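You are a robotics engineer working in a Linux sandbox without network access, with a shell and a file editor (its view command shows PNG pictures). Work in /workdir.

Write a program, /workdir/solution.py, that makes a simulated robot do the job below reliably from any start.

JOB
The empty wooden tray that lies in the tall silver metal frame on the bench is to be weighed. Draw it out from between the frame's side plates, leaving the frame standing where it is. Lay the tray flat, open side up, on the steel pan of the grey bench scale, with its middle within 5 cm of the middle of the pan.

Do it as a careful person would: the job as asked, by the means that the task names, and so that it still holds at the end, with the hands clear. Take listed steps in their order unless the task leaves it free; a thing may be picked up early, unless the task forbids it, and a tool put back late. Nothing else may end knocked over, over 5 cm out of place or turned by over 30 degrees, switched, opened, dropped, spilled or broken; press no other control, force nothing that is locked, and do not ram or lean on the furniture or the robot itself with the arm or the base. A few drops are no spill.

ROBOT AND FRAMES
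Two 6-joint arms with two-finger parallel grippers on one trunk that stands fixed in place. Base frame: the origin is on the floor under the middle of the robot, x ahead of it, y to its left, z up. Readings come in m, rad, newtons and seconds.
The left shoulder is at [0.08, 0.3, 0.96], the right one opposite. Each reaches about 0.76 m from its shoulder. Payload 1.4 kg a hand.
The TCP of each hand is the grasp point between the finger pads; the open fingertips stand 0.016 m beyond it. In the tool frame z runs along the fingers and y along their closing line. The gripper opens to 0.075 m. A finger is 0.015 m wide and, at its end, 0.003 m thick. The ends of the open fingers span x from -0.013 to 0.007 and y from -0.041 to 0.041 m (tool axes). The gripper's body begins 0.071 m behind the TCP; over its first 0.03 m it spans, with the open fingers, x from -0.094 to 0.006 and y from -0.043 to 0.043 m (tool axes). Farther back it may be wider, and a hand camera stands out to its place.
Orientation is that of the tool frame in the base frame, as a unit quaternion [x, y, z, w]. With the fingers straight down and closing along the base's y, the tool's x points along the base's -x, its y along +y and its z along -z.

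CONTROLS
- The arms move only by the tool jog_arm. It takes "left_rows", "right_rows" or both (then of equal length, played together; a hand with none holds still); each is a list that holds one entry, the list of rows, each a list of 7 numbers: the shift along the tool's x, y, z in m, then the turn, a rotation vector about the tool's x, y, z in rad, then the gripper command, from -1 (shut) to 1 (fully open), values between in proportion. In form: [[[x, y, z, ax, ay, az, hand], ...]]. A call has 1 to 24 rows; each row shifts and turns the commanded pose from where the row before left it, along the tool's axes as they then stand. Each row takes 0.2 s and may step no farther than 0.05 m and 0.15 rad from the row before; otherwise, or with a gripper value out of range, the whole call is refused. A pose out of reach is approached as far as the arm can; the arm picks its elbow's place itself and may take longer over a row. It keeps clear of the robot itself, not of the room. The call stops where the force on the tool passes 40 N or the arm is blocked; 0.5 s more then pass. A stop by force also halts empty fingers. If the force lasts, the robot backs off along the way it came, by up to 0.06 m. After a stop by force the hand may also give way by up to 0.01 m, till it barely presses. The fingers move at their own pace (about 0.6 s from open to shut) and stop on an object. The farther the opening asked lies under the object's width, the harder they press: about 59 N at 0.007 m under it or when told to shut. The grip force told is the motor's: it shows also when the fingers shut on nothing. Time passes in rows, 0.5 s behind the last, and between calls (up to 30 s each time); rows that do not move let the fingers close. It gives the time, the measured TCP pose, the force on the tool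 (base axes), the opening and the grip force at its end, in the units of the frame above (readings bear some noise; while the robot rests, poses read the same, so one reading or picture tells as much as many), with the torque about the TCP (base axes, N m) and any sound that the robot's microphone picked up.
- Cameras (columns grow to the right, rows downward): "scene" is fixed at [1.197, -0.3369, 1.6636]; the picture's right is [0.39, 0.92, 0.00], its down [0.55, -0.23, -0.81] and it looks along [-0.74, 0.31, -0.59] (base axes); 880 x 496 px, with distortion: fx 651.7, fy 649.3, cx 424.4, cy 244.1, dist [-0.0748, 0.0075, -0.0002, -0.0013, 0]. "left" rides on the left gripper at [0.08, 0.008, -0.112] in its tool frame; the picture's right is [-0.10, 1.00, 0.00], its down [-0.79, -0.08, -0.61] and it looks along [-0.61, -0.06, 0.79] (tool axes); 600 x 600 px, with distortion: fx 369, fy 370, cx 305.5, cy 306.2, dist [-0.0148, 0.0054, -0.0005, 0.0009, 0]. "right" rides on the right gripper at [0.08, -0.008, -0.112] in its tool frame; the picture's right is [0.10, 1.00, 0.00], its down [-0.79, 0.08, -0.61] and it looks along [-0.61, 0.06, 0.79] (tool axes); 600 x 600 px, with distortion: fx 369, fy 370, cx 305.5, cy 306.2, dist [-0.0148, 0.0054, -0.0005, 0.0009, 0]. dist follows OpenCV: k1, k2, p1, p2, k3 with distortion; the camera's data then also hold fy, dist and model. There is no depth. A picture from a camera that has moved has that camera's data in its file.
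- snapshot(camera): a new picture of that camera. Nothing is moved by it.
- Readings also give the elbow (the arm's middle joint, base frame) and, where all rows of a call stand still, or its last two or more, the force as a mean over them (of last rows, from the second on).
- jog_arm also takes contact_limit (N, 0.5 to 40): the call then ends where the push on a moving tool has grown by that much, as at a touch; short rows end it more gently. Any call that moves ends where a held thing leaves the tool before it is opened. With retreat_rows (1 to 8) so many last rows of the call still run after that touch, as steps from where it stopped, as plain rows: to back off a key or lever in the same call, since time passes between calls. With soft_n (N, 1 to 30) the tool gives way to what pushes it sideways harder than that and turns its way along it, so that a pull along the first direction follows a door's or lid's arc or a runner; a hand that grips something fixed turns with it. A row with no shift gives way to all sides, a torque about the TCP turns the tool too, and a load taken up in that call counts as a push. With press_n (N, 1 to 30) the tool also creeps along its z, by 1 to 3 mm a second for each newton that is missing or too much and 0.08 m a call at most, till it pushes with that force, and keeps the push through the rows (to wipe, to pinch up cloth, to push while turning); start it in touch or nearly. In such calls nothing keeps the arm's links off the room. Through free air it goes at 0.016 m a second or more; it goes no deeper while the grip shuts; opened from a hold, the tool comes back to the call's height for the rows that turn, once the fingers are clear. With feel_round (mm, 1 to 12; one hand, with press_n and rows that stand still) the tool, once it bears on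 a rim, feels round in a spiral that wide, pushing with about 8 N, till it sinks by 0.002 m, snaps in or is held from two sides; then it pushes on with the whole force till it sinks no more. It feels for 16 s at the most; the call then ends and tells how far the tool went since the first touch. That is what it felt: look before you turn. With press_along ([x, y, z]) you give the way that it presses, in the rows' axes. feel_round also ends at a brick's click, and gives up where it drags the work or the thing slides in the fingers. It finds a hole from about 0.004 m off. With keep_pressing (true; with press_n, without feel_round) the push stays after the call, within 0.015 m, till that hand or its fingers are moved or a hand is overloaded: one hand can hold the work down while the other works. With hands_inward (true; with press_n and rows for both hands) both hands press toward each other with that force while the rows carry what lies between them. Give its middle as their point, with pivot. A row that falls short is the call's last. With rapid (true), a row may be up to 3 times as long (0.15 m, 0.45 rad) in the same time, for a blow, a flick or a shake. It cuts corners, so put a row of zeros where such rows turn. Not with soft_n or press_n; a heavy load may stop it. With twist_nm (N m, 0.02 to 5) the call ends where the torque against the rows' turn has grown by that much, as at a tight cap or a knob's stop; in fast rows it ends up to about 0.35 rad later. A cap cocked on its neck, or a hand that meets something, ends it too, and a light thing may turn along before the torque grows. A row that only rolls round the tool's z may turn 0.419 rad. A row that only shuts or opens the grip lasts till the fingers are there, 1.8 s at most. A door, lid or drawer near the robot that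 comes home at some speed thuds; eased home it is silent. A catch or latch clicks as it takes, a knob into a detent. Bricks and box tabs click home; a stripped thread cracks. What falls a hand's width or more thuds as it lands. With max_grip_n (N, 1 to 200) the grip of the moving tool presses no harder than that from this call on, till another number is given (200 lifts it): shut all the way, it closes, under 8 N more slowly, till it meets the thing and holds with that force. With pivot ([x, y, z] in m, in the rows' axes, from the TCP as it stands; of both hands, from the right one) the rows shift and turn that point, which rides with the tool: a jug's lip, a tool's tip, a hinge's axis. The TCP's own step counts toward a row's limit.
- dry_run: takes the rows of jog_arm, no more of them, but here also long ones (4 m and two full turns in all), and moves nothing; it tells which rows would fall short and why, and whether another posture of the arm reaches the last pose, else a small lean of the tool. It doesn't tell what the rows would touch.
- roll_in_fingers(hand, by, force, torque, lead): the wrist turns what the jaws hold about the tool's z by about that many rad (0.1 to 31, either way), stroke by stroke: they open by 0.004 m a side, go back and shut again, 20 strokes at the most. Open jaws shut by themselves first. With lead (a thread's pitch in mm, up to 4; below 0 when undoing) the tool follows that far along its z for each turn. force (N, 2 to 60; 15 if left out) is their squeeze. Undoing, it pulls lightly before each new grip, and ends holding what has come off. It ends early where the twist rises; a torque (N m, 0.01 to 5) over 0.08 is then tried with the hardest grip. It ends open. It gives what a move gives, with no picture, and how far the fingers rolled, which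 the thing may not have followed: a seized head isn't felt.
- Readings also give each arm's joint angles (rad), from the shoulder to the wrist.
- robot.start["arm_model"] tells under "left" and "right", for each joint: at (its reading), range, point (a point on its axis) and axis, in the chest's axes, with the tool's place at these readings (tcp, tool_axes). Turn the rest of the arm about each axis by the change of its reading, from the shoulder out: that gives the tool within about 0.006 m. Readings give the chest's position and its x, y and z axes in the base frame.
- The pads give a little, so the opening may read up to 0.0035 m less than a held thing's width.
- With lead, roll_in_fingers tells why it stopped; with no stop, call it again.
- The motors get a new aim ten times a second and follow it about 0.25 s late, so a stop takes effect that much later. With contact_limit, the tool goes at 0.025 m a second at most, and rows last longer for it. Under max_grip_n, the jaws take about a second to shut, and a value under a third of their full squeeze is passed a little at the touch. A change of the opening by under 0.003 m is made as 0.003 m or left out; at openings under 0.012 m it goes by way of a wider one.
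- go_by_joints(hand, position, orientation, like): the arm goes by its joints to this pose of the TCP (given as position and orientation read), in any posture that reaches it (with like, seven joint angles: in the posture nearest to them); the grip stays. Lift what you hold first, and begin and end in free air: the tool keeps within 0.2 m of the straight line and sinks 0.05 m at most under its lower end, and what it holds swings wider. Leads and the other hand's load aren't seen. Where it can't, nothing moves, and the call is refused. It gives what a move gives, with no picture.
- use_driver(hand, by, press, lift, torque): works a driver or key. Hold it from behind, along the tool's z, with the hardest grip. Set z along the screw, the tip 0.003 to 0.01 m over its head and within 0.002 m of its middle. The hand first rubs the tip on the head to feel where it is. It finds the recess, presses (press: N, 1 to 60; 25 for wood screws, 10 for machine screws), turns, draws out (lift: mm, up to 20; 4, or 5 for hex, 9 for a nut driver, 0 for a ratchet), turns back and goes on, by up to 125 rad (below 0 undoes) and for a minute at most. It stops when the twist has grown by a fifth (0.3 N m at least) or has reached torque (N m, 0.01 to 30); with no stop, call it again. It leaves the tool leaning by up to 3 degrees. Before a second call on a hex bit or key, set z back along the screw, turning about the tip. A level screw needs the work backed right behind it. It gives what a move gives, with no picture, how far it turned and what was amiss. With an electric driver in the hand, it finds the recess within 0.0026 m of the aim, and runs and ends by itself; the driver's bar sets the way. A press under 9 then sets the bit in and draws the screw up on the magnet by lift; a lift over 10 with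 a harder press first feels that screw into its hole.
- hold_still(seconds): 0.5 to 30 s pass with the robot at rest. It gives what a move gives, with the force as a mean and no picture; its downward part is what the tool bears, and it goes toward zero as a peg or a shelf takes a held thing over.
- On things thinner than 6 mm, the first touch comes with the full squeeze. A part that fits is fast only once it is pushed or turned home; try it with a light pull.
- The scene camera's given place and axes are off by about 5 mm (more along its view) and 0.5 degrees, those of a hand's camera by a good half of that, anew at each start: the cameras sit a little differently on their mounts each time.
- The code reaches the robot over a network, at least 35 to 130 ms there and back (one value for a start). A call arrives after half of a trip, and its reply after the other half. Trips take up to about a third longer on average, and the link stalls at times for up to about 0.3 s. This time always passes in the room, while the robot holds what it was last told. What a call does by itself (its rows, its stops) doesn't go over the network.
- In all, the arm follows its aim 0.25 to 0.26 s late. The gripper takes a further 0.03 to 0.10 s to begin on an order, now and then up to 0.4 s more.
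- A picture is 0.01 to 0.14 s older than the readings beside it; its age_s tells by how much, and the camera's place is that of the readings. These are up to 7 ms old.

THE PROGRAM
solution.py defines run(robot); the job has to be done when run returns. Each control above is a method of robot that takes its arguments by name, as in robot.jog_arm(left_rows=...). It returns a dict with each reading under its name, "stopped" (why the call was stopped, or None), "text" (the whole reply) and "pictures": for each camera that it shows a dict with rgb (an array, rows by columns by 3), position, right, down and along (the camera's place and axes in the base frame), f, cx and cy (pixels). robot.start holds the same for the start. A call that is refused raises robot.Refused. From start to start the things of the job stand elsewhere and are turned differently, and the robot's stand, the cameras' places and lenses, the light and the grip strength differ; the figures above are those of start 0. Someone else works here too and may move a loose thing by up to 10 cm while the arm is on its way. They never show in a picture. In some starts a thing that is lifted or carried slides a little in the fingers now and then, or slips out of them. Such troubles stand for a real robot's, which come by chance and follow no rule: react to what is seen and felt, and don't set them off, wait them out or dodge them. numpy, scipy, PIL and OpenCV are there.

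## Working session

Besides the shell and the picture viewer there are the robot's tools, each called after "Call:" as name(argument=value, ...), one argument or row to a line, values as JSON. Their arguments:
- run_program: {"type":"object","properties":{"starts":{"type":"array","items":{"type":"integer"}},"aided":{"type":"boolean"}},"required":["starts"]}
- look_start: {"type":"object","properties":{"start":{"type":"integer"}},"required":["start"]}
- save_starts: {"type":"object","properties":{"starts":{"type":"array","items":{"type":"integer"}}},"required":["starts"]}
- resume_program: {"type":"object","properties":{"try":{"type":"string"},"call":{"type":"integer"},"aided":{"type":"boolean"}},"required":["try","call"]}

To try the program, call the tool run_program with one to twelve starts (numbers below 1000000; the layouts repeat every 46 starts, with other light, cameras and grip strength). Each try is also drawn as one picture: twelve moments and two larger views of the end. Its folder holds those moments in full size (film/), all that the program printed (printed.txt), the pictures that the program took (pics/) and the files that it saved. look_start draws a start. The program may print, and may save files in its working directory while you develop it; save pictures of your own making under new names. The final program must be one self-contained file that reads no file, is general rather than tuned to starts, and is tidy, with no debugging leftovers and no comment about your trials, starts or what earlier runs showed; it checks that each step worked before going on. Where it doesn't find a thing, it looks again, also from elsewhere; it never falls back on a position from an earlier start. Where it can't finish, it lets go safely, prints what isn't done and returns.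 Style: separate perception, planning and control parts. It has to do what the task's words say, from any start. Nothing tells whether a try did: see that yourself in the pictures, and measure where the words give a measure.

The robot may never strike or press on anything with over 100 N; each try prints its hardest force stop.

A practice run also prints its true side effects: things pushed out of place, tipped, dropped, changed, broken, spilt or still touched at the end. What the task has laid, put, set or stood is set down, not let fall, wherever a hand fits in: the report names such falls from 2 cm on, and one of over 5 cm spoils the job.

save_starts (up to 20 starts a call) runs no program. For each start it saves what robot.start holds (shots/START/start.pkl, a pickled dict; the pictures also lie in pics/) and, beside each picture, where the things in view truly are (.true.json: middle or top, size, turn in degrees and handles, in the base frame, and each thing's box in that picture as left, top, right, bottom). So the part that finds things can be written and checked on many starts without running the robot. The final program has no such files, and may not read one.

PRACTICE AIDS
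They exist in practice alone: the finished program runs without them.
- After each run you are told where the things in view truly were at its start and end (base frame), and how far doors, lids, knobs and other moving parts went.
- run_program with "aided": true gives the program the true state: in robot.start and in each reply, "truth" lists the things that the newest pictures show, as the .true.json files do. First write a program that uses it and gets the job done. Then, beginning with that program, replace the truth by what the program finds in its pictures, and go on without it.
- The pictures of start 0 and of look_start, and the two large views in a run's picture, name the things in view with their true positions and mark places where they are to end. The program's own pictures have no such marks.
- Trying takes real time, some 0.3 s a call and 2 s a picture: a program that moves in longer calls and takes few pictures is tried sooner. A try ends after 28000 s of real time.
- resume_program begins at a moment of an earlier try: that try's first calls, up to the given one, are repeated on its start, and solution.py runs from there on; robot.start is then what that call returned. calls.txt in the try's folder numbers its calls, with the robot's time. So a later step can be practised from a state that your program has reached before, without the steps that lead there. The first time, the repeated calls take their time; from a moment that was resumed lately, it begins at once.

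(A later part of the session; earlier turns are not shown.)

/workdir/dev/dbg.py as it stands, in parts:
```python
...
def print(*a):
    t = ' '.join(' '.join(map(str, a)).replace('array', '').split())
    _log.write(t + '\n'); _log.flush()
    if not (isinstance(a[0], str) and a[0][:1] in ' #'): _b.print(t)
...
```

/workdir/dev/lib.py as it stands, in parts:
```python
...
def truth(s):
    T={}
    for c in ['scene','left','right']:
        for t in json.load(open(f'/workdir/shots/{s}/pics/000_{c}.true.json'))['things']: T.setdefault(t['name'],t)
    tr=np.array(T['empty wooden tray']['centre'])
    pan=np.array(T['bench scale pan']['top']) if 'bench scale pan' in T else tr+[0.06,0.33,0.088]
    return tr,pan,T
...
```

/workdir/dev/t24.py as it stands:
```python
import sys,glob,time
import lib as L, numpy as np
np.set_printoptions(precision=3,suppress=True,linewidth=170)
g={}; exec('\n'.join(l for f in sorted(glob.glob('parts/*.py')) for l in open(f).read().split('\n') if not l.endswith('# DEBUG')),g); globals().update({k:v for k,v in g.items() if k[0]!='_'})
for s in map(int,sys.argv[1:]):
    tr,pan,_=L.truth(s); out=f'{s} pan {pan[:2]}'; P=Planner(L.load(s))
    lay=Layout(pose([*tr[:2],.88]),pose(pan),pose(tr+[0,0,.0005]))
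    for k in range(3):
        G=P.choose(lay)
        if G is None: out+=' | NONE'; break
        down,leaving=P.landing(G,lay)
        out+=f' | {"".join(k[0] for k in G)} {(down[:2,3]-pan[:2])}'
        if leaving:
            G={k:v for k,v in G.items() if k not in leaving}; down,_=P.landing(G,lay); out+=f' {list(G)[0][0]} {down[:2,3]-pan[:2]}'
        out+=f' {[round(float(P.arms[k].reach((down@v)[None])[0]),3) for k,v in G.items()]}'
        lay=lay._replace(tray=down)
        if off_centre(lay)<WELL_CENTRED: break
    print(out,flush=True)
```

```bash
cd /workdir/runs/060_start955; cut -c1-250 dbg.txt | grep -v "moved by\|tray fit" | sed -n 20,260p
```

```text
#14 t=54.5 r3 [ 0.448 -0.373 1.008 -0.228 0.811] C[ 1 -1 -5 0 1 1] F [ 3 -1 3] o 0.0336 0
#15 t=55.7 r3 [ 0.51 -0.328 0.981 0.001 0.913] C[ 5 2 0 0 -1 1] F [-4 0 0] o 0.0336 0
#16 snap scene tray [0.68, -0.27, 0.897] -90.0 0
#17 snap right tray [0.68, -0.27, 0.897] -90.0 0
sight 0.86 211 [ 0.684 -0.266 0.901] [-0.2 -0.6 1.5] [ -2.2 -11.5 3. ]
#18 t=65.6 r4 [ 0.576 -0.336 0.945 0.041 0.972] C[ 4 -2 0 0 0 0] F [-8 1 -1] o 0.0336 0
#19 t=66.3 r1 [ 0.578 -0.341 0.946 0.034 0.976] C[ 3 -2 -2 0 0 0] F [0 1 1] o 0.0336 0
#20 snap right tray [0.68, -0.27, 0.897] -90.0 0
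sight 0.92 177 [ 0.687 -0.257 0.898] [-0.1 -0.1 -0.4] [ 1. -2.2 0.3]
#21 t=68.5 r4 [ 0.592 -0.343 0.913 0.028 0.984] C[-1 -2 -6 0 1 -1] F [-1 -1 2] o 0.0336 0
#22 t=69.2 r1 [ 0.588 -0.343 0.906 0.02 0.969] C[-1 -1 -4 0 0 -1] F [ 3 -1 1] o 0.0336 0
#23 snap right tray [0.68, -0.27, 0.897] -90.0 0
sight 0.88 59 [ 0.686 -0.254 0.898] [-0.5 0. -0.5] [-0. 1. 0.1]
#24 t=71.3 r4 [ 0.588 -0.344 0.906 0.018 0.969] C[-1 0 -4 0 0 -1] F [0 0 2] o 0.0035 51
#25 t=72.6 r4 [ 0.563 -0.343 0.906 0.014 0.983] C[-6 -1 -3 0 1 0] F [6 0 0] o 0.0035 50
#26 snap scene tray [0.656, -0.27, 0.898] -90.0 1
#27 t=76.9 r5 [ 0.515 -0.346 0.908 0.012 0.965] C[-5 1 -1 0 1 0] F [ 6 0 -1] o 0.0035 51
#28 snap scene tray [0.608, -0.273, 0.898] -90.0 0
#29 t=81.0 r4 [ 0.475 -0.344 0.908 0.008 0.96 ] C[-3 1 1 0 0 1] F [ 4 0 -2] o 0.0035 51
#30 snap scene tray [0.567, -0.272, 0.899] -90.0 1
#31 t=84.5 r1 [ 0.475 -0.345 0.908 0.012 0.96 ] C[-2 2 2 0 0 1] F [ 4 0 -1] o 0.0035 51
route 0.059
#32 t=86.3 l6 [0.3 0.36 1.054 0.258 0.566] C[ 0 -1 -2 0 0 0] F [1 1 0] o 0.0336 0
#33 t=88.0 l6 [ 0.348 0.194 1.027 -0.34 0.691] C[ 3 -1 1 0 0 0] F [0 1 1] o 0.0336 0
#34 t=89.8 l6 [ 0.402 0.029 1.012 -0.96 0.808] C[ 1 -2 0 0 0 -1] F [-4 4 -3] o 0.0336 0
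#35 t=91.5 l6 [ 0.452 -0.136 0.995 -1.571 0.942] C[-1 -4 -5 0 1 -1] F [-9 8 -4] o 0.0336 0
#36 snap left tray [0.566, -0.272, 0.899] -90.0 0
sight 0.98 159 [ 0.57 -0.272 0.9 ] [0.1 1. 1.8] [ -3. -16.2 1.3]
#37 t=94.0 l5 [ 0.442 -0.22 0.948 -1.559 0.967] C[ 2 -2 -5 0 1 0] F [-4 6 0] o 0.0336 0
#38 t=94.7 l1 [ 0.442 -0.22 0.948 -1.559 0.967] C[ 6 -1 -4 1 1 1] F [-2 2 0] o 0.0336 0 ['left hand out of reach, approached as far as the arm can: row 1 (row 1: the arm is stretched; short by 0.006 m and 0.017 rad)']
#39 snap left tray [0.566, -0.272, 0.899] -90.0 0
sight 0.92 107 [ 0.573 -0.256 0.901] [-0.1 0.1 0.1] [0.3 0.1 3. ]
#40 t=96.8 l4 [ 0.444 -0.232 0.914 -1.547 0.961] C[ 8 1 -2 1 0 2] F [-2 5 0] o 0.0336 0
#41 snap left tray [0.566, -0.273, 0.898] -90.0 0
sight 0.76 28 [ 0.571 -0.258 0.898] [-0.1 0.2 -0.3] [-1.4 -1.4 -0.5]
#42 t=98.8 l4 [ 0.443 -0.232 0.914 -1.547 0.961] C[ 9 1 -3 1 0 2] F [-3 4 0] o 0.0058 50
#43 t=100.0 l3 [ 0.416 -0.234 0.914 -1.55 0.963] C[ 6 2 -2 1 0 2] F [ 8 -9 2] o 0.0058 51 r3 [ 0.447 -0.347 0.907 0.011 0.965] C[-4 4 3 1 0 1] F [ 9 0 -4] o 0.0035 51
#44 snap scene tray [0.54, -0.275, 0.898] -90.0 0
#45 t=104.2 l4 [ 0.379 -0.232 0.916 -1.551 0.966] C[ 6 1 -2 1 0 2] F [ 7 -8 1] o 0.0058 50 r4 [ 0.409 -0.345 0.909 0.008 0.959] C[-2 4 3 1 0 2] F [ 8 0 -4] o 0.0035 51
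#46 snap scene tray [0.502, -0.274, 0.899] -90.0 0
#47 t=108.3 l4 [ 0.344 -0.233 0.913 -1.535 0.971] C[7 2 0 1 0 2] F [ 4 -6 1] o 0.0055 51 r4 [ 0.375 -0.346 0.907 0.017 0.95 ] C[ 1 5 5 1 -1 2] F [ 7 0 -2] o 0.0035 51
#48 snap scene tray [0.467, -0.274, 0.896] -90.0 1
#49 t=112.0 l1 [ 0.343 -0.233 0.914 -1.525 0.966] C[ 9 3 2 1 -1 2] F [ 4 -3 1] o 0.0055 51 r1 [ 0.374 -0.345 0.906 0.028 0.95 ] C[ 3 6 8 1 -2 2] F [ 4 0 -3] o 0.0035 50
#50 t=113.0 l1 [ 0.344 -0.231 0.914 -1.521 0.967] C[11 2 4 1 -1 2] F [ 6 -8 1] o 0.0055 51 r1 [ 0.374 -0.344 0.907 0.033 0.951] C[ 6 6 11 1 -3 2] F [ 2 -1 -4] o 0.0035 51
#51 t=114.9 l4 [ 0.34 -0.223 0.923 -1.507 0.912] C[0 0 0 0 0 0] F [-1 0 0] o 0.0055 52 r4 [ 0.378 -0.339 0.948 0.057 1.001] C[0 0 0 0 0 0] F [1 1 0] o 0.0 39 stopped in row 4 (right hand): the held thing left the tool; the commanded pose is now the m
Setback: the right hand slipped off the tray.
#52 t=116.5 r4 [ 0.378 -0.339 0.948 0.059 1.001] C[0 0 0 0 0 0] F [0 0 0] o 0.0339 0
#53 snap scene tray [0.463, -0.261, 0.9] -88.0 3
sight 0.99 193 [ 0.47 -0.245 0.891] [2.5 2.1 0.4] [ -2.8 -3.5 -12.5]
slid [0. 0. 0.008] [ 2.6 2. -0. ]
route 0.021
#54 t=119.3 r1 [ 0.359 -0.342 0.952 0.053 0.972] C[ 1 -1 3 0 0 0] F [ 2 2 -3] o 0.0339 0
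#55 t=120.1 r1 [ 0.341 -0.344 0.963 0.058 0.947] C[ 1 -1 5 0 0 0] F [ 2 2 -2] o 0.0339 0
#56 t=120.8 r1 [ 0.324 -0.346 0.975 0.059 0.927] C[ 0 -2 2 0 0 0] F [-1 4 -5] o 0.0339 0
#57 t=121.6 r1 [ 0.304 -0.352 0.98 0.058 0.899] C[0 0 2 0 0 0] F [ 0 2 -2] o 0.0339 0
#58 snap right tray [0.463, -0.261, 0.9] -88.0 3
sight 0.92 202 [ 0.473 -0.246 0.898] [-2.4 -1.1 -0.7] [ 3. -0.9 6.9]
#59 snap right tray [0.463, -0.261, 0.9] -88.0 3
sight 0.91 242 [ 0.472 -0.246 0.898] [-2.4 -1.1 -0.7] [ 2.9 -1. 6.9]
#60 t=124.6 r4 [ 0.364 -0.339 0.946 0.051 0.955] C[ 0 1 -2 0 1 0] F [ 0 -2 1] o 0.0339 0
#61 t=125.4 r1 [ 0.365 -0.338 0.94 0.049 0.939] C[ 0 1 -1 0 1 0] F [-3 -1 -2] o 0.0339 0
#62 snap right tray [0.463, -0.261, 0.9] -88.0 3
sight 0.96 226 [ 0.469 -0.246 0.892] [0.1 0.1 0.2] [-0.6 -0.9 1.3]
#63 t=127.5 r4 [ 0.375 -0.336 0.908 0.048 0.933] C[-1 1 -3 0 0 0] F [-2 0 1] o 0.0339 0
#64 snap right tray [0.463, -0.261, 0.9] -88.0 3
sight 0.99 132 [ 0.469 -0.246 0.892] [-0.4 -0.2 0. ] [-0.5 -0.9 1.5]
#65 t=129.8 r4 [ 0.375 -0.335 0.908 0.048 0.934] C[-1 1 -3 0 0 0] F [-1 -1 1] o 0.0038 51
#66 t=131.5 l6 [ 0.335 -0.221 0.956 -1.509 0.943] C[ 5 0 12 -1 -2 0] F [ 3 -5 -1] o 0.0055 51 r6 [ 0.368 -0.335 0.945 0.043 0.901] C[ 6 1 12 -1 -2 0] F [ 1 0 -5] o 0.0035 51
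#67 t=132.5 l2 [ 0.339 -0.22 0.967 -1.502 0.952] C[ 5 0 13 -1 -2 0] F [ 4 -6 -1] o 0.0055 51 r2 [ 0.372 -0.334 0.958 0.047 0.936] C[ 7 1 14 -1 -3 1] F [ 1 -1 -4] o 0.0035 51
landing [0.645 0.073 0.998] 0.18 0.017
#68 t=136.8 l3 [ 0.308 -0.196 0.996 -1.537 0.971] C[ 3 0 6 -1 -1 0] F [ 6 -9 1] o 0.0055 51 r3 [ 0.337 -0.315 0.987 0.013 0.959] C[ 4 4 7 0 -1 0] F [ 3 -1 -1] o 0.0035 51
load [ 0.436 -0.228 0.969] [ 2.5 1.6 -0.4] aim [ 0.434 -0.226 0.955]
#69 t=138.2 l4 [ 0.303 -0.142 1.03 -1.646 0.96 ] C[ 3 -1 9 -1 -1 0] F [ 3 -6 0] o 0.0055 51 r4 [ 0.319 -0.263 1.022 -0.099 0.948] C[ 4 3 9 1 -2 0] F [-1 -3 -4] o 0.0035 51
load [ 0.425 -0.187 1.002] [ 2.1 1.9 -6.5] aim [ 0.426 -0.189 0.997]
#70 snap scene tray [0.416, -0.205, 1.01] -96.0 1
sight 0.9 183 [ 0.424 -0.185 1. ] [0.1 0.4 1.6] [-0.3 1.7 -2.1]
#71 t=143.2 l7 [ 0.312 -0.037 1.077 -1.472 0.949] C[ 2 -1 7 -1 -1 0] F [ 4 -3 3] o 0.0055 51 r7 [ 0.348 -0.154 1.072 0.078 0.946] C[ 2 1 7 0 -1 0] F [-3 -3 -6] o 0.0035 51
load [ 0.443 -0.062 1.051] [1.2 1.7 2.8] aim [ 0.442 -0.062 1.041]
#72 snap scene tray [0.434, -0.079, 1.06] -86.0 1
sight 0.97 189 [ 0.442 -0.055 1.05 ] [-0.3 0.3 1.8] [-1.1 6.3 -0.7]
#73 t=150.9 l23 [ 0.487 0.078 1.076 -1.338 0.921] C[ 6 -2 6 -1 -2 0] F [-9 0 -6] o 0.0055 51 r23 [ 0.541 -0.034 1.074 0.209 0.943] C[ 4 2 3 1 -1 0] F [-9 -5 -7] o 0.0035 51
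load [0.623 0.07 1.053] [ 0.1 1.4 11. ] aim [0.625 0.07 1.038]
#74 snap scene tray [0.614, 0.054, 1.061] -78.0 2
sight 0.92 149 [0.622 0.078 1.056] [ 0.4 -0.1 1.6] [-0.8 8. 3. ]
#75 t=156.2 r4 [ 0.54 -0.033 1.074 0.211 0.943] C[ 5 1 3 1 -1 0] F [-1 0 0] o 0.0336 0
#76 t=158.0 r6 [ 0.525 -0.042 1.112 0.211 0.943] C[-2 -1 11 1 -1 0] F [-1 -2 -4] o 0.0336 0
#77 t=158.9 r2 [ 0.518 -0.044 1.12 0.215 0.941] C[-2 -1 10 1 -1 0] F [ 0 -2 -4] o 0.0336 0
landing [0.706 0.097 0.998] 0.71 0.037
#78 t=162.4 l2 [ 0.502 0.07 1.058 -1.205 0.929] C[ 4 -5 23 -2 -5 -1] F [ 8 -1 3] o 0.0055 51
load [0.638 0.085 1.022] [ 3.1 5.8 19.7] aim [0.637 0.082 1.037]
#79 t=163.3 l2 [ 0.512 0.055 1.073 -1.091 0.949] C[ 6 -4 26 -1 -6 -1] F [10 -2 4] o 0.0055 50
load [0.649 0.085 1.043] [ 1.9 3.6 26.3] aim [0.653 0.086 1.038]
#80 t=164.3 l2 [ 0.53 0.047 1.087 -0.973 0.969] C[11 -7 15 -1 -4 0] F [-8 3 -6] o 0.0055 51
load [0.665 0.092 1.062] [ 0.8 1.7 33. ] aim [0.67 0.09 1.038]
#81 t=165.7 l4 [ 0.558 0.028 1.074 -0.848 0.945] C[ 9 -3 17 -1 -4 0] F [-10 4 -8] o 0.0055 51
load [0.69 0.089 1.047] [ 1.7 2.7 40.2] aim [0.686 0.094 1.038]
#82 snap scene tray [0.683, 0.07, 1.057] -51.0 2
sight 0.9 188 [0.688 0.092 1.055] [-1.2 -2.9 -0.1] [-1.2 2.3 7.8]
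#83 t=169.5 l3 [ 0.574 0.033 1.06 -0.834 0.953] C[11 -2 10 -1 -3 -1] F [ 6 -2 3] o 0.0055 51
#84 snap scene tray [0.698, 0.074, 1.042] -50.0 2
#85 t=170.5 l2 [ 0.575 0.034 1.047 -0.833 0.94 ] C[11 -2 15 -1 -4 -1] F [0 0 0] o 0.0055 50
#86 t=171.4 l2 [ 0.576 0.033 1.04 -0.833 0.94 ] C[10 -2 16 -1 -4 -1] F [ 2 -2 0] o 0.0055 52
#87 t=172.6 l3 [ 0.578 0.034 1.032 -0.831 0.938] C[ 9 -3 16 -1 -4 -1] F [ 2 -1 0] o 0.0055 51
#88 t=173.7 l3 [ 0.579 0.033 1.023 -0.833 0.937] C[ 9 -2 19 -1 -4 -1] F [ 2 -2 1] o 0.0055 51
#89 t=174.7 l2 [ 0.582 0.032 1.017 -0.835 0.95 ] C[ 6 -1 17 -1 -3 -1] F [-1 -2 -2] o 0.0055 51
#90 t=175.6 l2 [ 0.583 0.032 1.015 -0.837 0.956] C[ 5 -1 13 -1 -3 -1] F [ 8 -3 3] o 0.0055 51
#91 t=176.8 l3 [ 0.584 0.032 1.015 -0.839 0.97 ] C[ 5 -1 6 0 -2 0] F [ 5 -2 4] o 0.0055 51
#92 t=177.7 l2 [ 0.585 0.032 1.015 -0.841 0.987] C[ 4 -1 -1 0 -1 0] F [ 5 -2 4] o 0.0055 51
borne [ 0. 12.3 19.8 27.2 37. 42.5 44.8 44.8 45. ]
#93 t=178.7 l2 [ 0.588 0.031 1.015 -0.842 0.968] C[ 9 -1 7 0 -3 0] F [-10 3 -4] o 0.0055 51
#94 snap scene tray [0.712, 0.072, 1.001] -50.0 2
#95 t=180.3 l4 [ 0.593 0.031 1.022 -0.846 0.991] C[ 4 -1 0 0 -1 0] F [-5 2 -1] o 0.0336 0
#96 t=181.8 l5 [ 0.587 0.037 1.056 -0.848 0.986] C[-2 1 10 0 -1 0] F [-2 -1 -4] o 0.0336 0
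#97 t=182.8 l2 [ 0.582 0.038 1.071 -0.847 1.005] C[-2 0 6 0 0 0] F [ 0 0 -2] o 0.0336 0
route 0.041
#98 t=184.3 l5 [ 0.499 0.156 1.078 -0.426 0.877] C[-3 3 -2 0 1 1] F [ 4 -2 2] o 0.0336 0
#99 t=185.9 l5 [0.414 0.283 1.074 0.011 0.719] C[-4 0 -4 0 1 1] F [ 3 -1 1] o 0.0336 0
#100 t=187.4 l5 [0.328 0.404 1.068 0.461 0.579] C[-3 -4 0 0 0 0] F [4 0 3] o 0.0336 0
#101 t=189.0 l5 [0.244 0.52 1.069 0.868 0.435] C[ 1 -1 1 0 0 0] F [-2 -4 -4] o 0.0336 0
route 0.056
#102 t=190.6 r5 [ 0.45 -0.162 1.116 -0.049 0.828] C[-2 -3 0 0 0 -1] F [4 3 5] o 0.0336 0
#103 t=192.2 r5 [ 0.383 -0.285 1.099 -0.342 0.696] C[-4 0 -3 0 0 0] F [2 2 3] o 0.0336 0
#104 t=193.7 r5 [ 0.314 -0.403 1.083 -0.602 0.566] C[-3 1 -2 0 0 0] F [4 0 4] o 0.0336 0
#105 t=195.4 r5 [ 0.242 -0.52 1.066 -0.872 0.433] C[ 1 -1 2 0 0 0] F [0 0 0] o 0.0336 0
#106 snap scene tray [0.712, 0.072, 0.998] -50.0 0
tray from pan [-0.037 0.006 0.013]
option 3.69 0.05 0.035 [('left', ([-0.12, 0.05, 0.01, -1.57, 0.96]))] [-0.043 -0.019 0.013] 0.53
option 4.18 0.08 0.013 [('left', ([-0.12, 0.02, 0.01, -1.57, 0.96]))] [-0.046 0.012 0.013] 0.53
plan [('left', ([-0.122, 0.045, 0.009, -1.571, 0.96 ]))]
route 0.057
#107 t=223.0 l5 [0.317 0.414 1.075 0.427 0.554] C[2 0 1 0 0 0] F [-3 0 -4] o 0.0336 0
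#108 t=224.6 l5 [0.394 0.312 1.077 0.014 0.679] C[ 3 0 2 0 0 -1] F [-2 0 -4] o 0.0336 0
#109 t=226.1 l5 [ 0.469 0.209 1.086 -0.434 0.803] C[ 2 -3 0 0 -1 -1] F [-4 0 -3] o 0.0336 0
#110 t=227.7 l5 [ 0.546 0.103 1.089 -0.866 0.946] C[ 0 -5 -1 0 0 -1] F [-9 3 -6] o 0.0336 0
#111 snap scene tray [0.712, 0.072, 0.998] -50.0 0
#112 snap left tray [0.712, 0.072, 0.998] -50.0 0
sight 0.8 194 [0.736 0.043 0.983] [-2.3 -0.7 1.5] [ 20.8 -47.2 -15.2]
#113 t=238.0 l7 [ 0.596 0.005 1.027 -0.86 0.993] C[ 4 -4 -4 0 0 0] F [-12 5 -3] o 0.0336 0
#114 t=238.7 l1 [ 0.603 0.006 1.025 -0.844 1.001] C[ 4 -3 -5 0 0 0] F [1 0 1] o 0.0336 0
#115 snap left tray [0.712, 0.072, 0.998] -50.0 0
sight 0.59 77 [0.715 0.089 1.011] [-2. -1.7 0.1] [-0.1 -1.7 12.4]
#116 t=240.9 l3 [ 0.616 -0.004 1.006 -0.844 1.071] C[ -2 -1 -14 1 2 0] F [ 8 -2 5] o 0.0336 0
#117 t=241.8 l2 [ 0.615 -0.006 1.004 -0.842 1.077] C[ -8 3 -20 1 3 0] F [ 4 -2 2] o 0.0336 0
#118 snap left tray [0.713, 0.072, 0.998] -50.0 0
sight 0.05 2 [0.714 0.09 0.998] [-0. 0. 0.1] [-1.3 -0.7 -0. ]
#119 t=243.1 l1 [ 0.614 -0.006 1.004 -0.846 1.076] C[-12 6 -26 2 5 0] F [ 9 -3 3] o 0.0336 0
#120 t=243.9 l1 [ 0.61 -0.003 1.004 -0.846 1.059] C[-13 7 -32 3 6 1] F [11 -5 5] o 0.0336 0
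#121 snap left tray [0.713, 0.072, 0.998] -50.0 0
sight 0.08 3 [0.717 0.091 0.999] [ 0. -0.1 -0.1] [1.2 0.7 0.1]
#122 t=245.2 l1 [ 0.608 -0.002 1.003 -0.844 1.055] C[-12 7 -37 3 7 1] F [-6 2 1] o 0.0336 0
#123 t=246.0 l1 [ 0.608 -0.002 1.003 -0.843 1.05 ] C[-11 7 -43 3 7 1] F [-6 2 2] o 0.0336 0
#124 snap left tray [0.713, 0.072, 0.998] -50.0 0
sight 0.26 7 [0.717 0.091 1.006] [ 0.5 -0.2 -0.1] [1.4 0.9 7.8]
#125 t=248.2 l4 [ 0.609 -0.001 1.004 -0.839 1.05 ] C[-12 6 -43 3 7 0] F [-1 1 4] o 0.0055 51
#126 t=249.6 l4 [ 0.608 0.004 1.01 -0.844 0.984] C[ -7 -1 -15 1 4 1] F [-12 4 -5] o 0.0055 51
#127 t=250.7 l3 [ 0.607 -0. 1.017 -0.834 0.991] C[-3 -2 6 -1 0 1] F [-5 3 -4] o 0.0055 51
landing [0.706 0.097 0.998] 0.36 0.006
#128 t=254.2 l2 [ 0.596 0.004 1.028 -0.871 1.021] C[-1 -2 13 -1 -2 0] F [-2 0 -1] o 0.0052 51
load [0.702 0.092 1.016] [ 0.7 3.1 38.5] aim [0.707 0.088 1.027]
#129 t=255.2 l2 [ 0.594 0.013 1.044 -0.931 1.039] C[ 3 -3 16 -1 -3 -1] F [ 6 -4 2] o 0.0052 51
load [0.704 0.093 1.034] [ 0.1 2. 35. ] aim [0.709 0.09 1.039]
#130 t=256.2 l2 [ 0.585 0.036 1.045 -1.072 1.049] C[ 1 -3 19 -1 -3 -1] F [11 -4 2] o 0.0049 51
load [0.698 0.097 1.038] [ 0. 0.7 26.8] aim [0.696 0.097 1.042]
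#131 t=257.4 l3 [ 0.578 0.049 1.046 -1.172 1.052] C[-4 -5 16 -1 -2 -2] F [11 -3 2] o 0.0049 51
load [0.692 0.097 1.044] [ 0.2 -1.4 20.9] aim [0.686 0.094 1.038]
#132 snap scene tray [0.694, 0.085, 1.008] -67.0 5
sight 0.94 237 [0.689 0.097 1.021] [-0.9 6. 2.9] [ -2.7 -0.3 -23. ]
slid [0. 0. 0.015] [ 1.5 5.9 -0.1]
#133 t=261.4 l2 [ 0.59 0.053 1.073 -1.251 1.093] C[0 0 0 0 0 0] F [0 0 0] o 0.0 40 stopped in row 2 (left hand): the held thing left the tool; the commanded pose is now the measured one
Setback: the tray slipped out of the fingers.
#134 t=262.9 l4 [ 0.59 0.053 1.073 -1.254 1.092] C[0 0 0 0 0 0] F [-1 0 0] o 0.0339 0
#135 t=264.7 l6 [ 0.57 0.065 1.118 -1.248 1.093] C[ 1 -1 0 0 0 0] F [-3 0 0] o 0.0339 0
route -0.0
#136 t=266.9 l3 [ 0.552 0.072 1.114 -1.124 1.368] C[-4 0 5 0 0 0] F [ 7 -2 3] o 0.0339 0
#137 t=268.7 l6 [ 0.491 0.213 1.136 -0.771 1.448] C[-2 0 1 0 0 0] F [6 1 3] o 0.0339 0
#138 t=270.4 l6 [ 0.504 0.287 1.116 -0.289 0.983] C[ 1 0 -1 0 0 0] F [-5 0 -5] o 0.0339 0
#139 t=273.4 l12 [0.246 0.521 1.071 0.874 0.436] C[1 0 1 0 0 0] F [-2 -4 -6] o 0.0339 0
#140 snap scene tray [0.707, 0.09, 0.998] -68.0 0
tray from pan [-0.042 0.025 0.013]
option 1.94 0.07 0.035 [('left', ([-0.1 , 0.07, 0.01, -0. , 0.96]))] [-0.008 0. 0.013] 0.01
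option 5.43 0.08 0.026 [('left', ([-0.12, 0.05, 0.01, -1.57, 0.96]))] [-0.078 -0.008 0.013] 0.36
plan [('left', ([-0.097, 0.07 , 0.009, -0. , 0.96 ]))]
route 0.056
#141 t=299.0 l5 [0.317 0.418 1.075 0.757 0.545] C[-1 1 1 0 -1 0] F [-2 1 -3] o 0.0339 0
#142 t=300.6 l5 [0.383 0.32 1.08 0.633 0.683] C[ 2 -5 1 0 -1 0] F [-2 1 -1] o 0.0339 0
#143 t=302.1 l5 [0.458 0.208 1.087 0.519 0.815] C[ 0 -2 -2 0 0 0] F [-3 3 -2] o 0.0339 0
#144 t=303.7 l5 [0.525 0.111 1.087 0.404 0.935] C[ 0 -5 -1 1 0 0] F [-4 4 -3] o 0.0339 0
#145 snap scene tray [0.707, 0.09, 0.998] -68.0 0
#146 snap left tray [0.707, 0.09, 0.998] -68.0 0
sight 0.94 275 [0.713 0.095 1.005] [-1.1 -1.5 1.2] [ 3.4 -13.9 6.6]
#147 t=313.2 l4 [0.581 0.111 1.049 0.426 0.982] C[ 2 0 -4 0 0 0] F [ 4 -4 3] o 0.0339 0
#148 t=314.0 l1 [0.584 0.116 1.033 0.423 0.97 ] C[ 0 -1 8 -1 -1 0] F [ 5 -4 2] o 0.0339 0
#149 snap left tray [0.707, 0.09, 0.998] -68.0 0
sight 0.93 235 [0.71 0.111 1. ] [ 0. -0.1 0.5] [0.3 1.2 1.5]
#150 t=316.0 l3 [0.594 0.119 1.018 0.432 0.985] C[0 0 1 0 0 0] F [ 5 -3 3] o 0.0339 0
#151 t=316.8 l1 [0.595 0.119 1.011 0.426 0.978] C[-2 1 0 0 0 0] F [ 6 -4 3] o 0.0339 0
#152 snap left tray [0.707, 0.09, 0.998] -68.0 0
sight 0.93 129 [0.71 0.108 0.999] [-0. 0.1 -0. ] [ 0.1 -1.3 0.1]
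#153 t=319.0 l4 [0.595 0.121 1.011 0.427 0.978] C[-2 0 1 0 0 0] F [ 3 -3 1] o 0.0035 51
#154 t=320.3 l4 [0.587 0.124 1.034 0.419 0.94 ] C[ 7 -4 13 -1 -3 0] F [-8 4 -6] o 0.0035 51
#155 t=321.9 l2 [0.6 0.117 1.055 0.421 1. ] C[0 0 0 0 0 0] F [ 3 -2 2] o 0.0 40 stopped in row 2 (left hand): the held thing left the tool; the commanded pose is now the measured one
Setback: the tray slipped out of the fingers.
#156 t=323.4 l4 [0.6 0.117 1.055 0.42 1. ] C[0 0 0 0 0 0] F [ 3 -1 3] o 0.0339 0
#157 t=325.1 l6 [0.58 0.121 1.093 0.417 0.989] C[-3 0 7 0 -1 0] F [ 3 -2 1] o 0.0339 0
#158 t=325.9 l1 [0.576 0.12 1.099 0.418 0.997] C[-2 1 7 0 -1 0] F [10 -5 5] o 0.0339 0
route 0.03
#159 t=328.4 l4 [0.488 0.191 1.112 0.349 1.134] C[-1 5 2 0 0 0] F [ 6 -4 4] o 0.0339 0
#160 t=330.4 l7 [0.383 0.348 1.087 0.606 0.726] C[-3 2 0 0 0 0] F [ 0 0 -2] o 0.0339 0
#161 t=331.9 l5 [0.302 0.469 1.082 0.794 0.638] C[ 1 -1 0 0 0 0] F [-3 -4 -5] o 0.0339 0
#162 t=333.1 l3 [0.247 0.52 1.071 0.872 0.435] C[ 0 2 -1 0 0 0] F [-1 -4 -3] o 0.0339 0
#163 snap scene tray [0.698, 0.089, 0.998] -67.0 0
tray from pan [-0.05 0.025 0.013]
option 2.94 0.07 0.035 [('left', ([-0.1 , 0.07, 0.01, -0. , 0.96]))] [-0.008 0. 0.013] 0.01
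option 4.83 0.06 0.035 [('left', ([-0.12, 0.05, 0.01, -1.57, 0.96]))] [-0.078 -0.008 0.013] 0.36
plan [('left', ([-0.097, 0.07 , 0.009, -0. , 0.96 ]))]
route 0.056
#164 t=360.0 l5 [0.313 0.419 1.073 0.748 0.55 ] C[ 1 -2 2 0 0 0] F [-1 0 -1] o 0.0339 0
#165 t=361.6 l5 [0.38 0.308 1.077 0.651 0.681] C[ 4 2 4 0 -1 0] F [-5 3 -5] o 0.0339 0
#166 t=363.1 l5 [0.451 0.212 1.086 0.527 0.812] C[ 3 -1 1 0 -1 0] F [-5 3 -4] o 0.0339 0
#167 t=364.8 l5 [0.52 0.106 1.092 0.422 0.94 ] C[ 0 -2 -3 1 0 0] F [-8 8 -7] o 0.0339 0
#168 snap scene tray [0.698, 0.089, 0.998] -67.0 0
#169 snap left tray [0.698, 0.089, 0.998] -67.0 0
sight 0.94 276 [0.705 0.095 1.005] [-1.1 -1.5 1.3] [ 2.6 -14.8 6.4]
#170 t=375.0 l4 [0.571 0.11 1.049 0.446 0.984] C[ 3 1 -7 0 1 0] F [ 4 -5 5] o 0.0339 0
#171 t=375.7 l1 [0.574 0.113 1.04 0.441 0.976] C[ 2 1 -2 0 0 0] F [ 4 -2 2] o 0.0339 0
#172 snap left tray [0.698, 0.089, 0.998] -67.0 0
sight 0.93 241 [0.702 0.11 0.999] [0.2 0. 0.4] [0.4 0.9 0.6]
#173 t=377.9 l4 [0.586 0.117 1.016 0.446 0.985] C[ 1 1 -8 0 1 0] F [ 0 -2 1] o 0.0339 0
#174 t=378.7 l1 [0.585 0.117 1.007 0.447 0.974] C[ 0 1 -5 0 1 0] F [-5 2 0] o 0.0339 0
#175 snap left tray [0.698, 0.089, 0.998] -67.0 0
sight 0.95 119 [0.703 0.109 0.999] [0.2 0.2 0.1] [ 0.8 -0.6 0.4]
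#176 t=380.9 l4 [0.585 0.117 1.007 0.446 0.973] C[ 0 1 -5 0 1 0] F [-2 2 0] o 0.0035 51
#177 t=382.2 l4 [0.578 0.121 1.025 0.44 0.933] C[ 8 -3 12 -1 -3 0] F [-6 4 -4] o 0.0035 51
#178 t=383.2 l2 [0.584 0.117 1.036 0.436 0.953] C[ 9 -2 18 -2 -4 1] F [-8 4 -5] o 0.0035 51
landing [0.744 0.085 0.998] 0.01 0.024
#179 t=386.8 l2 [0.595 0.122 1.028 0.34 0.952] C[ 7 -1 28 -2 -5 1] F [12 -8 2] o 0.0035 51
load [0.708 0.101 1.016] [ 0.6 1.5 17.9] aim [0.706 0.102 1.028]
#180 t=387.7 l2 [0.601 0.129 1.043 0.242 0.972] C[ 8 -2 28 -3 -5 0] F [ 7 -4 1] o 0.0035 52
load [0.71 0.098 1.033] [ 0.3 0.3 12.3] aim [0.712 0.095 1.032]
#181 t=388.7 l2 [0.612 0.133 1.046 0.138 0.968] C[11 -4 27 -2 -5 0] F [-9 4 -6] o 0.0035 51
load [0.715 0.091 1.037] [-0.4 0.6 6.3] aim [0.718 0.089 1.035]
```

```bash
cd /workdir/dev; nproc; (seq 0 45 | xargs -P 4 -n 6 python t24.py) 2>&1 | sort -n > o7.txt; python - <<'E'
import lib as L
for l in open('o7.txt'):
    s=int(l.split()[0]); tr,pan,T=L.truth(s)
    d=[t['centre'][0] for n,t in T.items() if 'drawer' in n]
    print(l.strip()[:120],' tray',tr[:2],'drawer',d[:1])
E
```

```text
2
0 pan [0.567 0.4  ] | rl [-0.134 -0.099] l [-0.008  0.   ] [0.073]  tray [0.507 0.07 ] drawer []
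1 pan [0.69  0.089] | rl [-0.021 -0.008] [0.041, 0.043]  tray [ 0.63  -0.241] drawer [0.499]
2 pan [0.574 0.3  ] | lr [-0.073 -0.076] l [-0.008  0.   ] [0.18]  tray [ 0.518 -0.03 ] drawer [0.549]
3 pan [0.541 0.35 ] | lr [-0.113 -0.076] l [-0.008  0.   ] [0.185]  tray [0.481 0.02 ] drawer [0.499]
4 pan [0.577 0.4  ] | lr [-0.166 -0.122] l [-0.008  0.   ] [0.144]  tray [0.517 0.07 ] drawer [0.549]
5 pan [0.64  0.055] | r [-0.008  0.   ] [0.059]  tray [ 0.58  -0.275] drawer [0.449]
6 pan [0.558 0.35 ] | lr [-0.087 -0.103] l [-0.008  0.   ] [0.174]  tray [0.498 0.02 ] drawer [0.499]
7 pan [0.674 0.2  ] | rl [-0.086 -0.063] l [-0.008  0.   ] [0.04]  tray [ 0.614 -0.13 ] drawer [0.449]
8 pan [0.615 0.15 ] | lr [-0.086 -0.063] l [-0.008  0.   ] [0.145]  tray [ 0.555 -0.18 ] drawer [0.499]
9 pan [0.735 0.2  ] | rl [-0.112 -0.077] l [-0.008  0.   ] [0.047]  tray [ 0.675 -0.13 ] drawer [0.499]
10 pan [0.516 0.25 ] | rl [-0.021 -0.007] [0.042, 0.15]  tray [ 0.46 -0.08] drawer [0.499]
11 pan [0.539 0.2  ] | rl [-0.018 -0.011] [0.055, 0.16]  tray [ 0.479 -0.13 ] drawer [0.449]
12 pan [0.647 0.2  ] | rl [-0.061 -0.045] l [-0.008  0.   ] [0.043]  tray [ 0.587 -0.13 ] drawer [0.549]
13 pan [0.578 0.35 ] | lr [-0.089 -0.102] l [-0.008  0.   ] [0.161]  tray [0.518 0.02 ] drawer [0.499]
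14 pan [0.563 0.35 ] | lr [-0.088 -0.103] l [-0.008  0.   ] [0.171]  tray [0.503 0.02 ] drawer [0.499]
15 pan [0.665 0.15 ] | rl [-0.04  -0.024] l [-0.008  0.   ] [0.057]  tray [ 0.605 -0.18 ] drawer [0.599]
16 pan [0.69  0.296] | lr [-0.189 -0.085] l [-0.008  0.   ] [0.089]  tray [ 0.63  -0.034] drawer [0.499]
17 pan [0.555 0.35 ] | lr [-0.087 -0.103] l [-0.008  0.   ] [0.176]  tray [0.495 0.02 ] drawer [0.499]
18 pan [0.606 0.3  ] | lr [-0.095 -0.096] l [-0.008  0.   ] [0.154]  tray [ 0.546 -0.03 ] drawer [0.449]
19 pan [0.554 0.45 ] | rl [-0.156 -0.135] l [-0.008  0.   ] [0.069]  tray [0.494 0.12 ] drawer [0.499]
20 pan [0.597 0.3  ] | lr [-0.095 -0.097] l [-0.008  0.   ] [0.16]  tray [ 0.537 -0.03 ] drawer [0.549]
21 pan [0.557 0.35 ] | lr [-0.087 -0.103] l [-0.008  0.   ] [0.175]  tray [0.497 0.02 ] drawer [0.499]
22 pan [0.581 0.25 ] | rl [-0.044 -0.017] l [-0.008  0.   ] [0.1]  tray [ 0.521 -0.08 ] drawer [0.499]
23 pan [0.74  0.054] | r [-0.078 -0.006] [0.041] | l [-0.008  0.   ] [0.043]  tray [ 0.68  -0.276] drawer [0.549]
24 pan [0.725 0.15 ] | rl [-0.066 -0.039] l [-0.023  0.003] [0.039]  tray [ 0.665 -0.18 ] drawer [0.499]
25 pan [0.564 0.4  ] | rl [-0.133 -0.099] l [-0.008  0.   ] [0.079]  tray [0.508 0.07 ] drawer [0.549]
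26 pan [0.523 0.25 ] | rl [-0.018 -0.011] [0.038, 0.14]  tray [ 0.463 -0.08 ] drawer [0.449]
27 pan [0.69  0.088] | rl [-0.021 -0.008] [0.041, 0.043]  tray [ 0.63  -0.242] drawer [0.499]
28 pan [0.684 0.2  ] | rl [-0.086 -0.063] l [-0.022 -0.005] [0.036]  tray [ 0.624 -0.13 ] drawer [0.449]
29 pan [0.562 0.35 ] | lr [-0.115 -0.074] l [-0.008  0.   ] [0.172]  tray [0.502 0.02 ] drawer [0.499]
30 pan [0.527 0.1  ] | r [-0.008  0.   ] [0.057]  tray [ 0.467 -0.23 ] drawer [0.449]
31 pan [0.604 0.2  ] | lr [-0.06  -0.047] l [-0.008  0.   ] [0.16]  tray [ 0.544 -0.13 ] drawer [0.449]
32 pan [0.718 0.3  ] | lr [-0.19  -0.083] l [-0.008  0.   ] [0.065]  tray [ 0.658 -0.03 ] drawer [0.649]
33 pan [0.567 0.4  ] | rl [-0.134 -0.099] l [-0.008  0.   ] [0.077]  tray [0.511 0.07 ] drawer [0.549]
34 pan [0.596 0.1  ] | lr [-0.064 -0.042] l [-0.008  0.   ] [0.157]  tray [ 0.536 -0.23 ] drawer [0.549]
35 pan [0.74 0.06] | r [-0.078 -0.006] [0.038] | l [-0.008  0.   ] [0.045]  tray [ 0.68 -0.27] drawer [0.549]
36 pan [0.559 0.35 ] | lr [-0.087 -0.103] l [-0.008  0.   ] [0.174]  tray [0.499 0.02 ] drawer [0.499]
37 pan [0.68 0.3 ] | lr [-0.188 -0.087] l [-0.008  0.   ] [0.099]  tray [ 0.624 -0.03 ] drawer [0.649]
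38 pan [0.679 0.15 ] | rl [-0.04  -0.024] l [-0.008  0.   ] [0.045]  tray [ 0.619 -0.18 ] drawer [0.599]
39 pan [0.74  0.053] | r [-0.078 -0.005] [0.041] | l [-0.008  0.   ] [0.043]  tray [ 0.68  -0.277] drawer [0.549]
40 pan [0.598 0.25 ] | rl [-0.071 -0.03 ] l [-0.008  0.   ] [0.085]  tray [ 0.538 -0.08 ] drawer [0.499]
41 pan [0.602 0.3  ] | lr [-0.095 -0.096] l [-0.008  0.   ] [0.157]  tray [ 0.542 -0.03 ] drawer [0.449]
42 pan [0.595 0.25 ] | lr [-0.099 -0.042] l [-0.008  0.   ] [0.167]  tray [ 0.535 -0.08 ] drawer [0.499]
43 pan [0.69  0.029] | rl [-0.021 -0.007] [0.043, 0.052]  tray [ 0.63  -0.301] drawer [0.499]
44 pan [0.595 0.25 ] | lr [-0.099 -0.042] l [-0.008  0.   ] [0.167]  tray [ 0.535 -0.08 ] drawer [0.499]
45 pan [0.69  0.029] | rl [-0.021 -0.007] [0.042, 0.052]  tray [ 0.63  -0.301] drawer [0.499]
```

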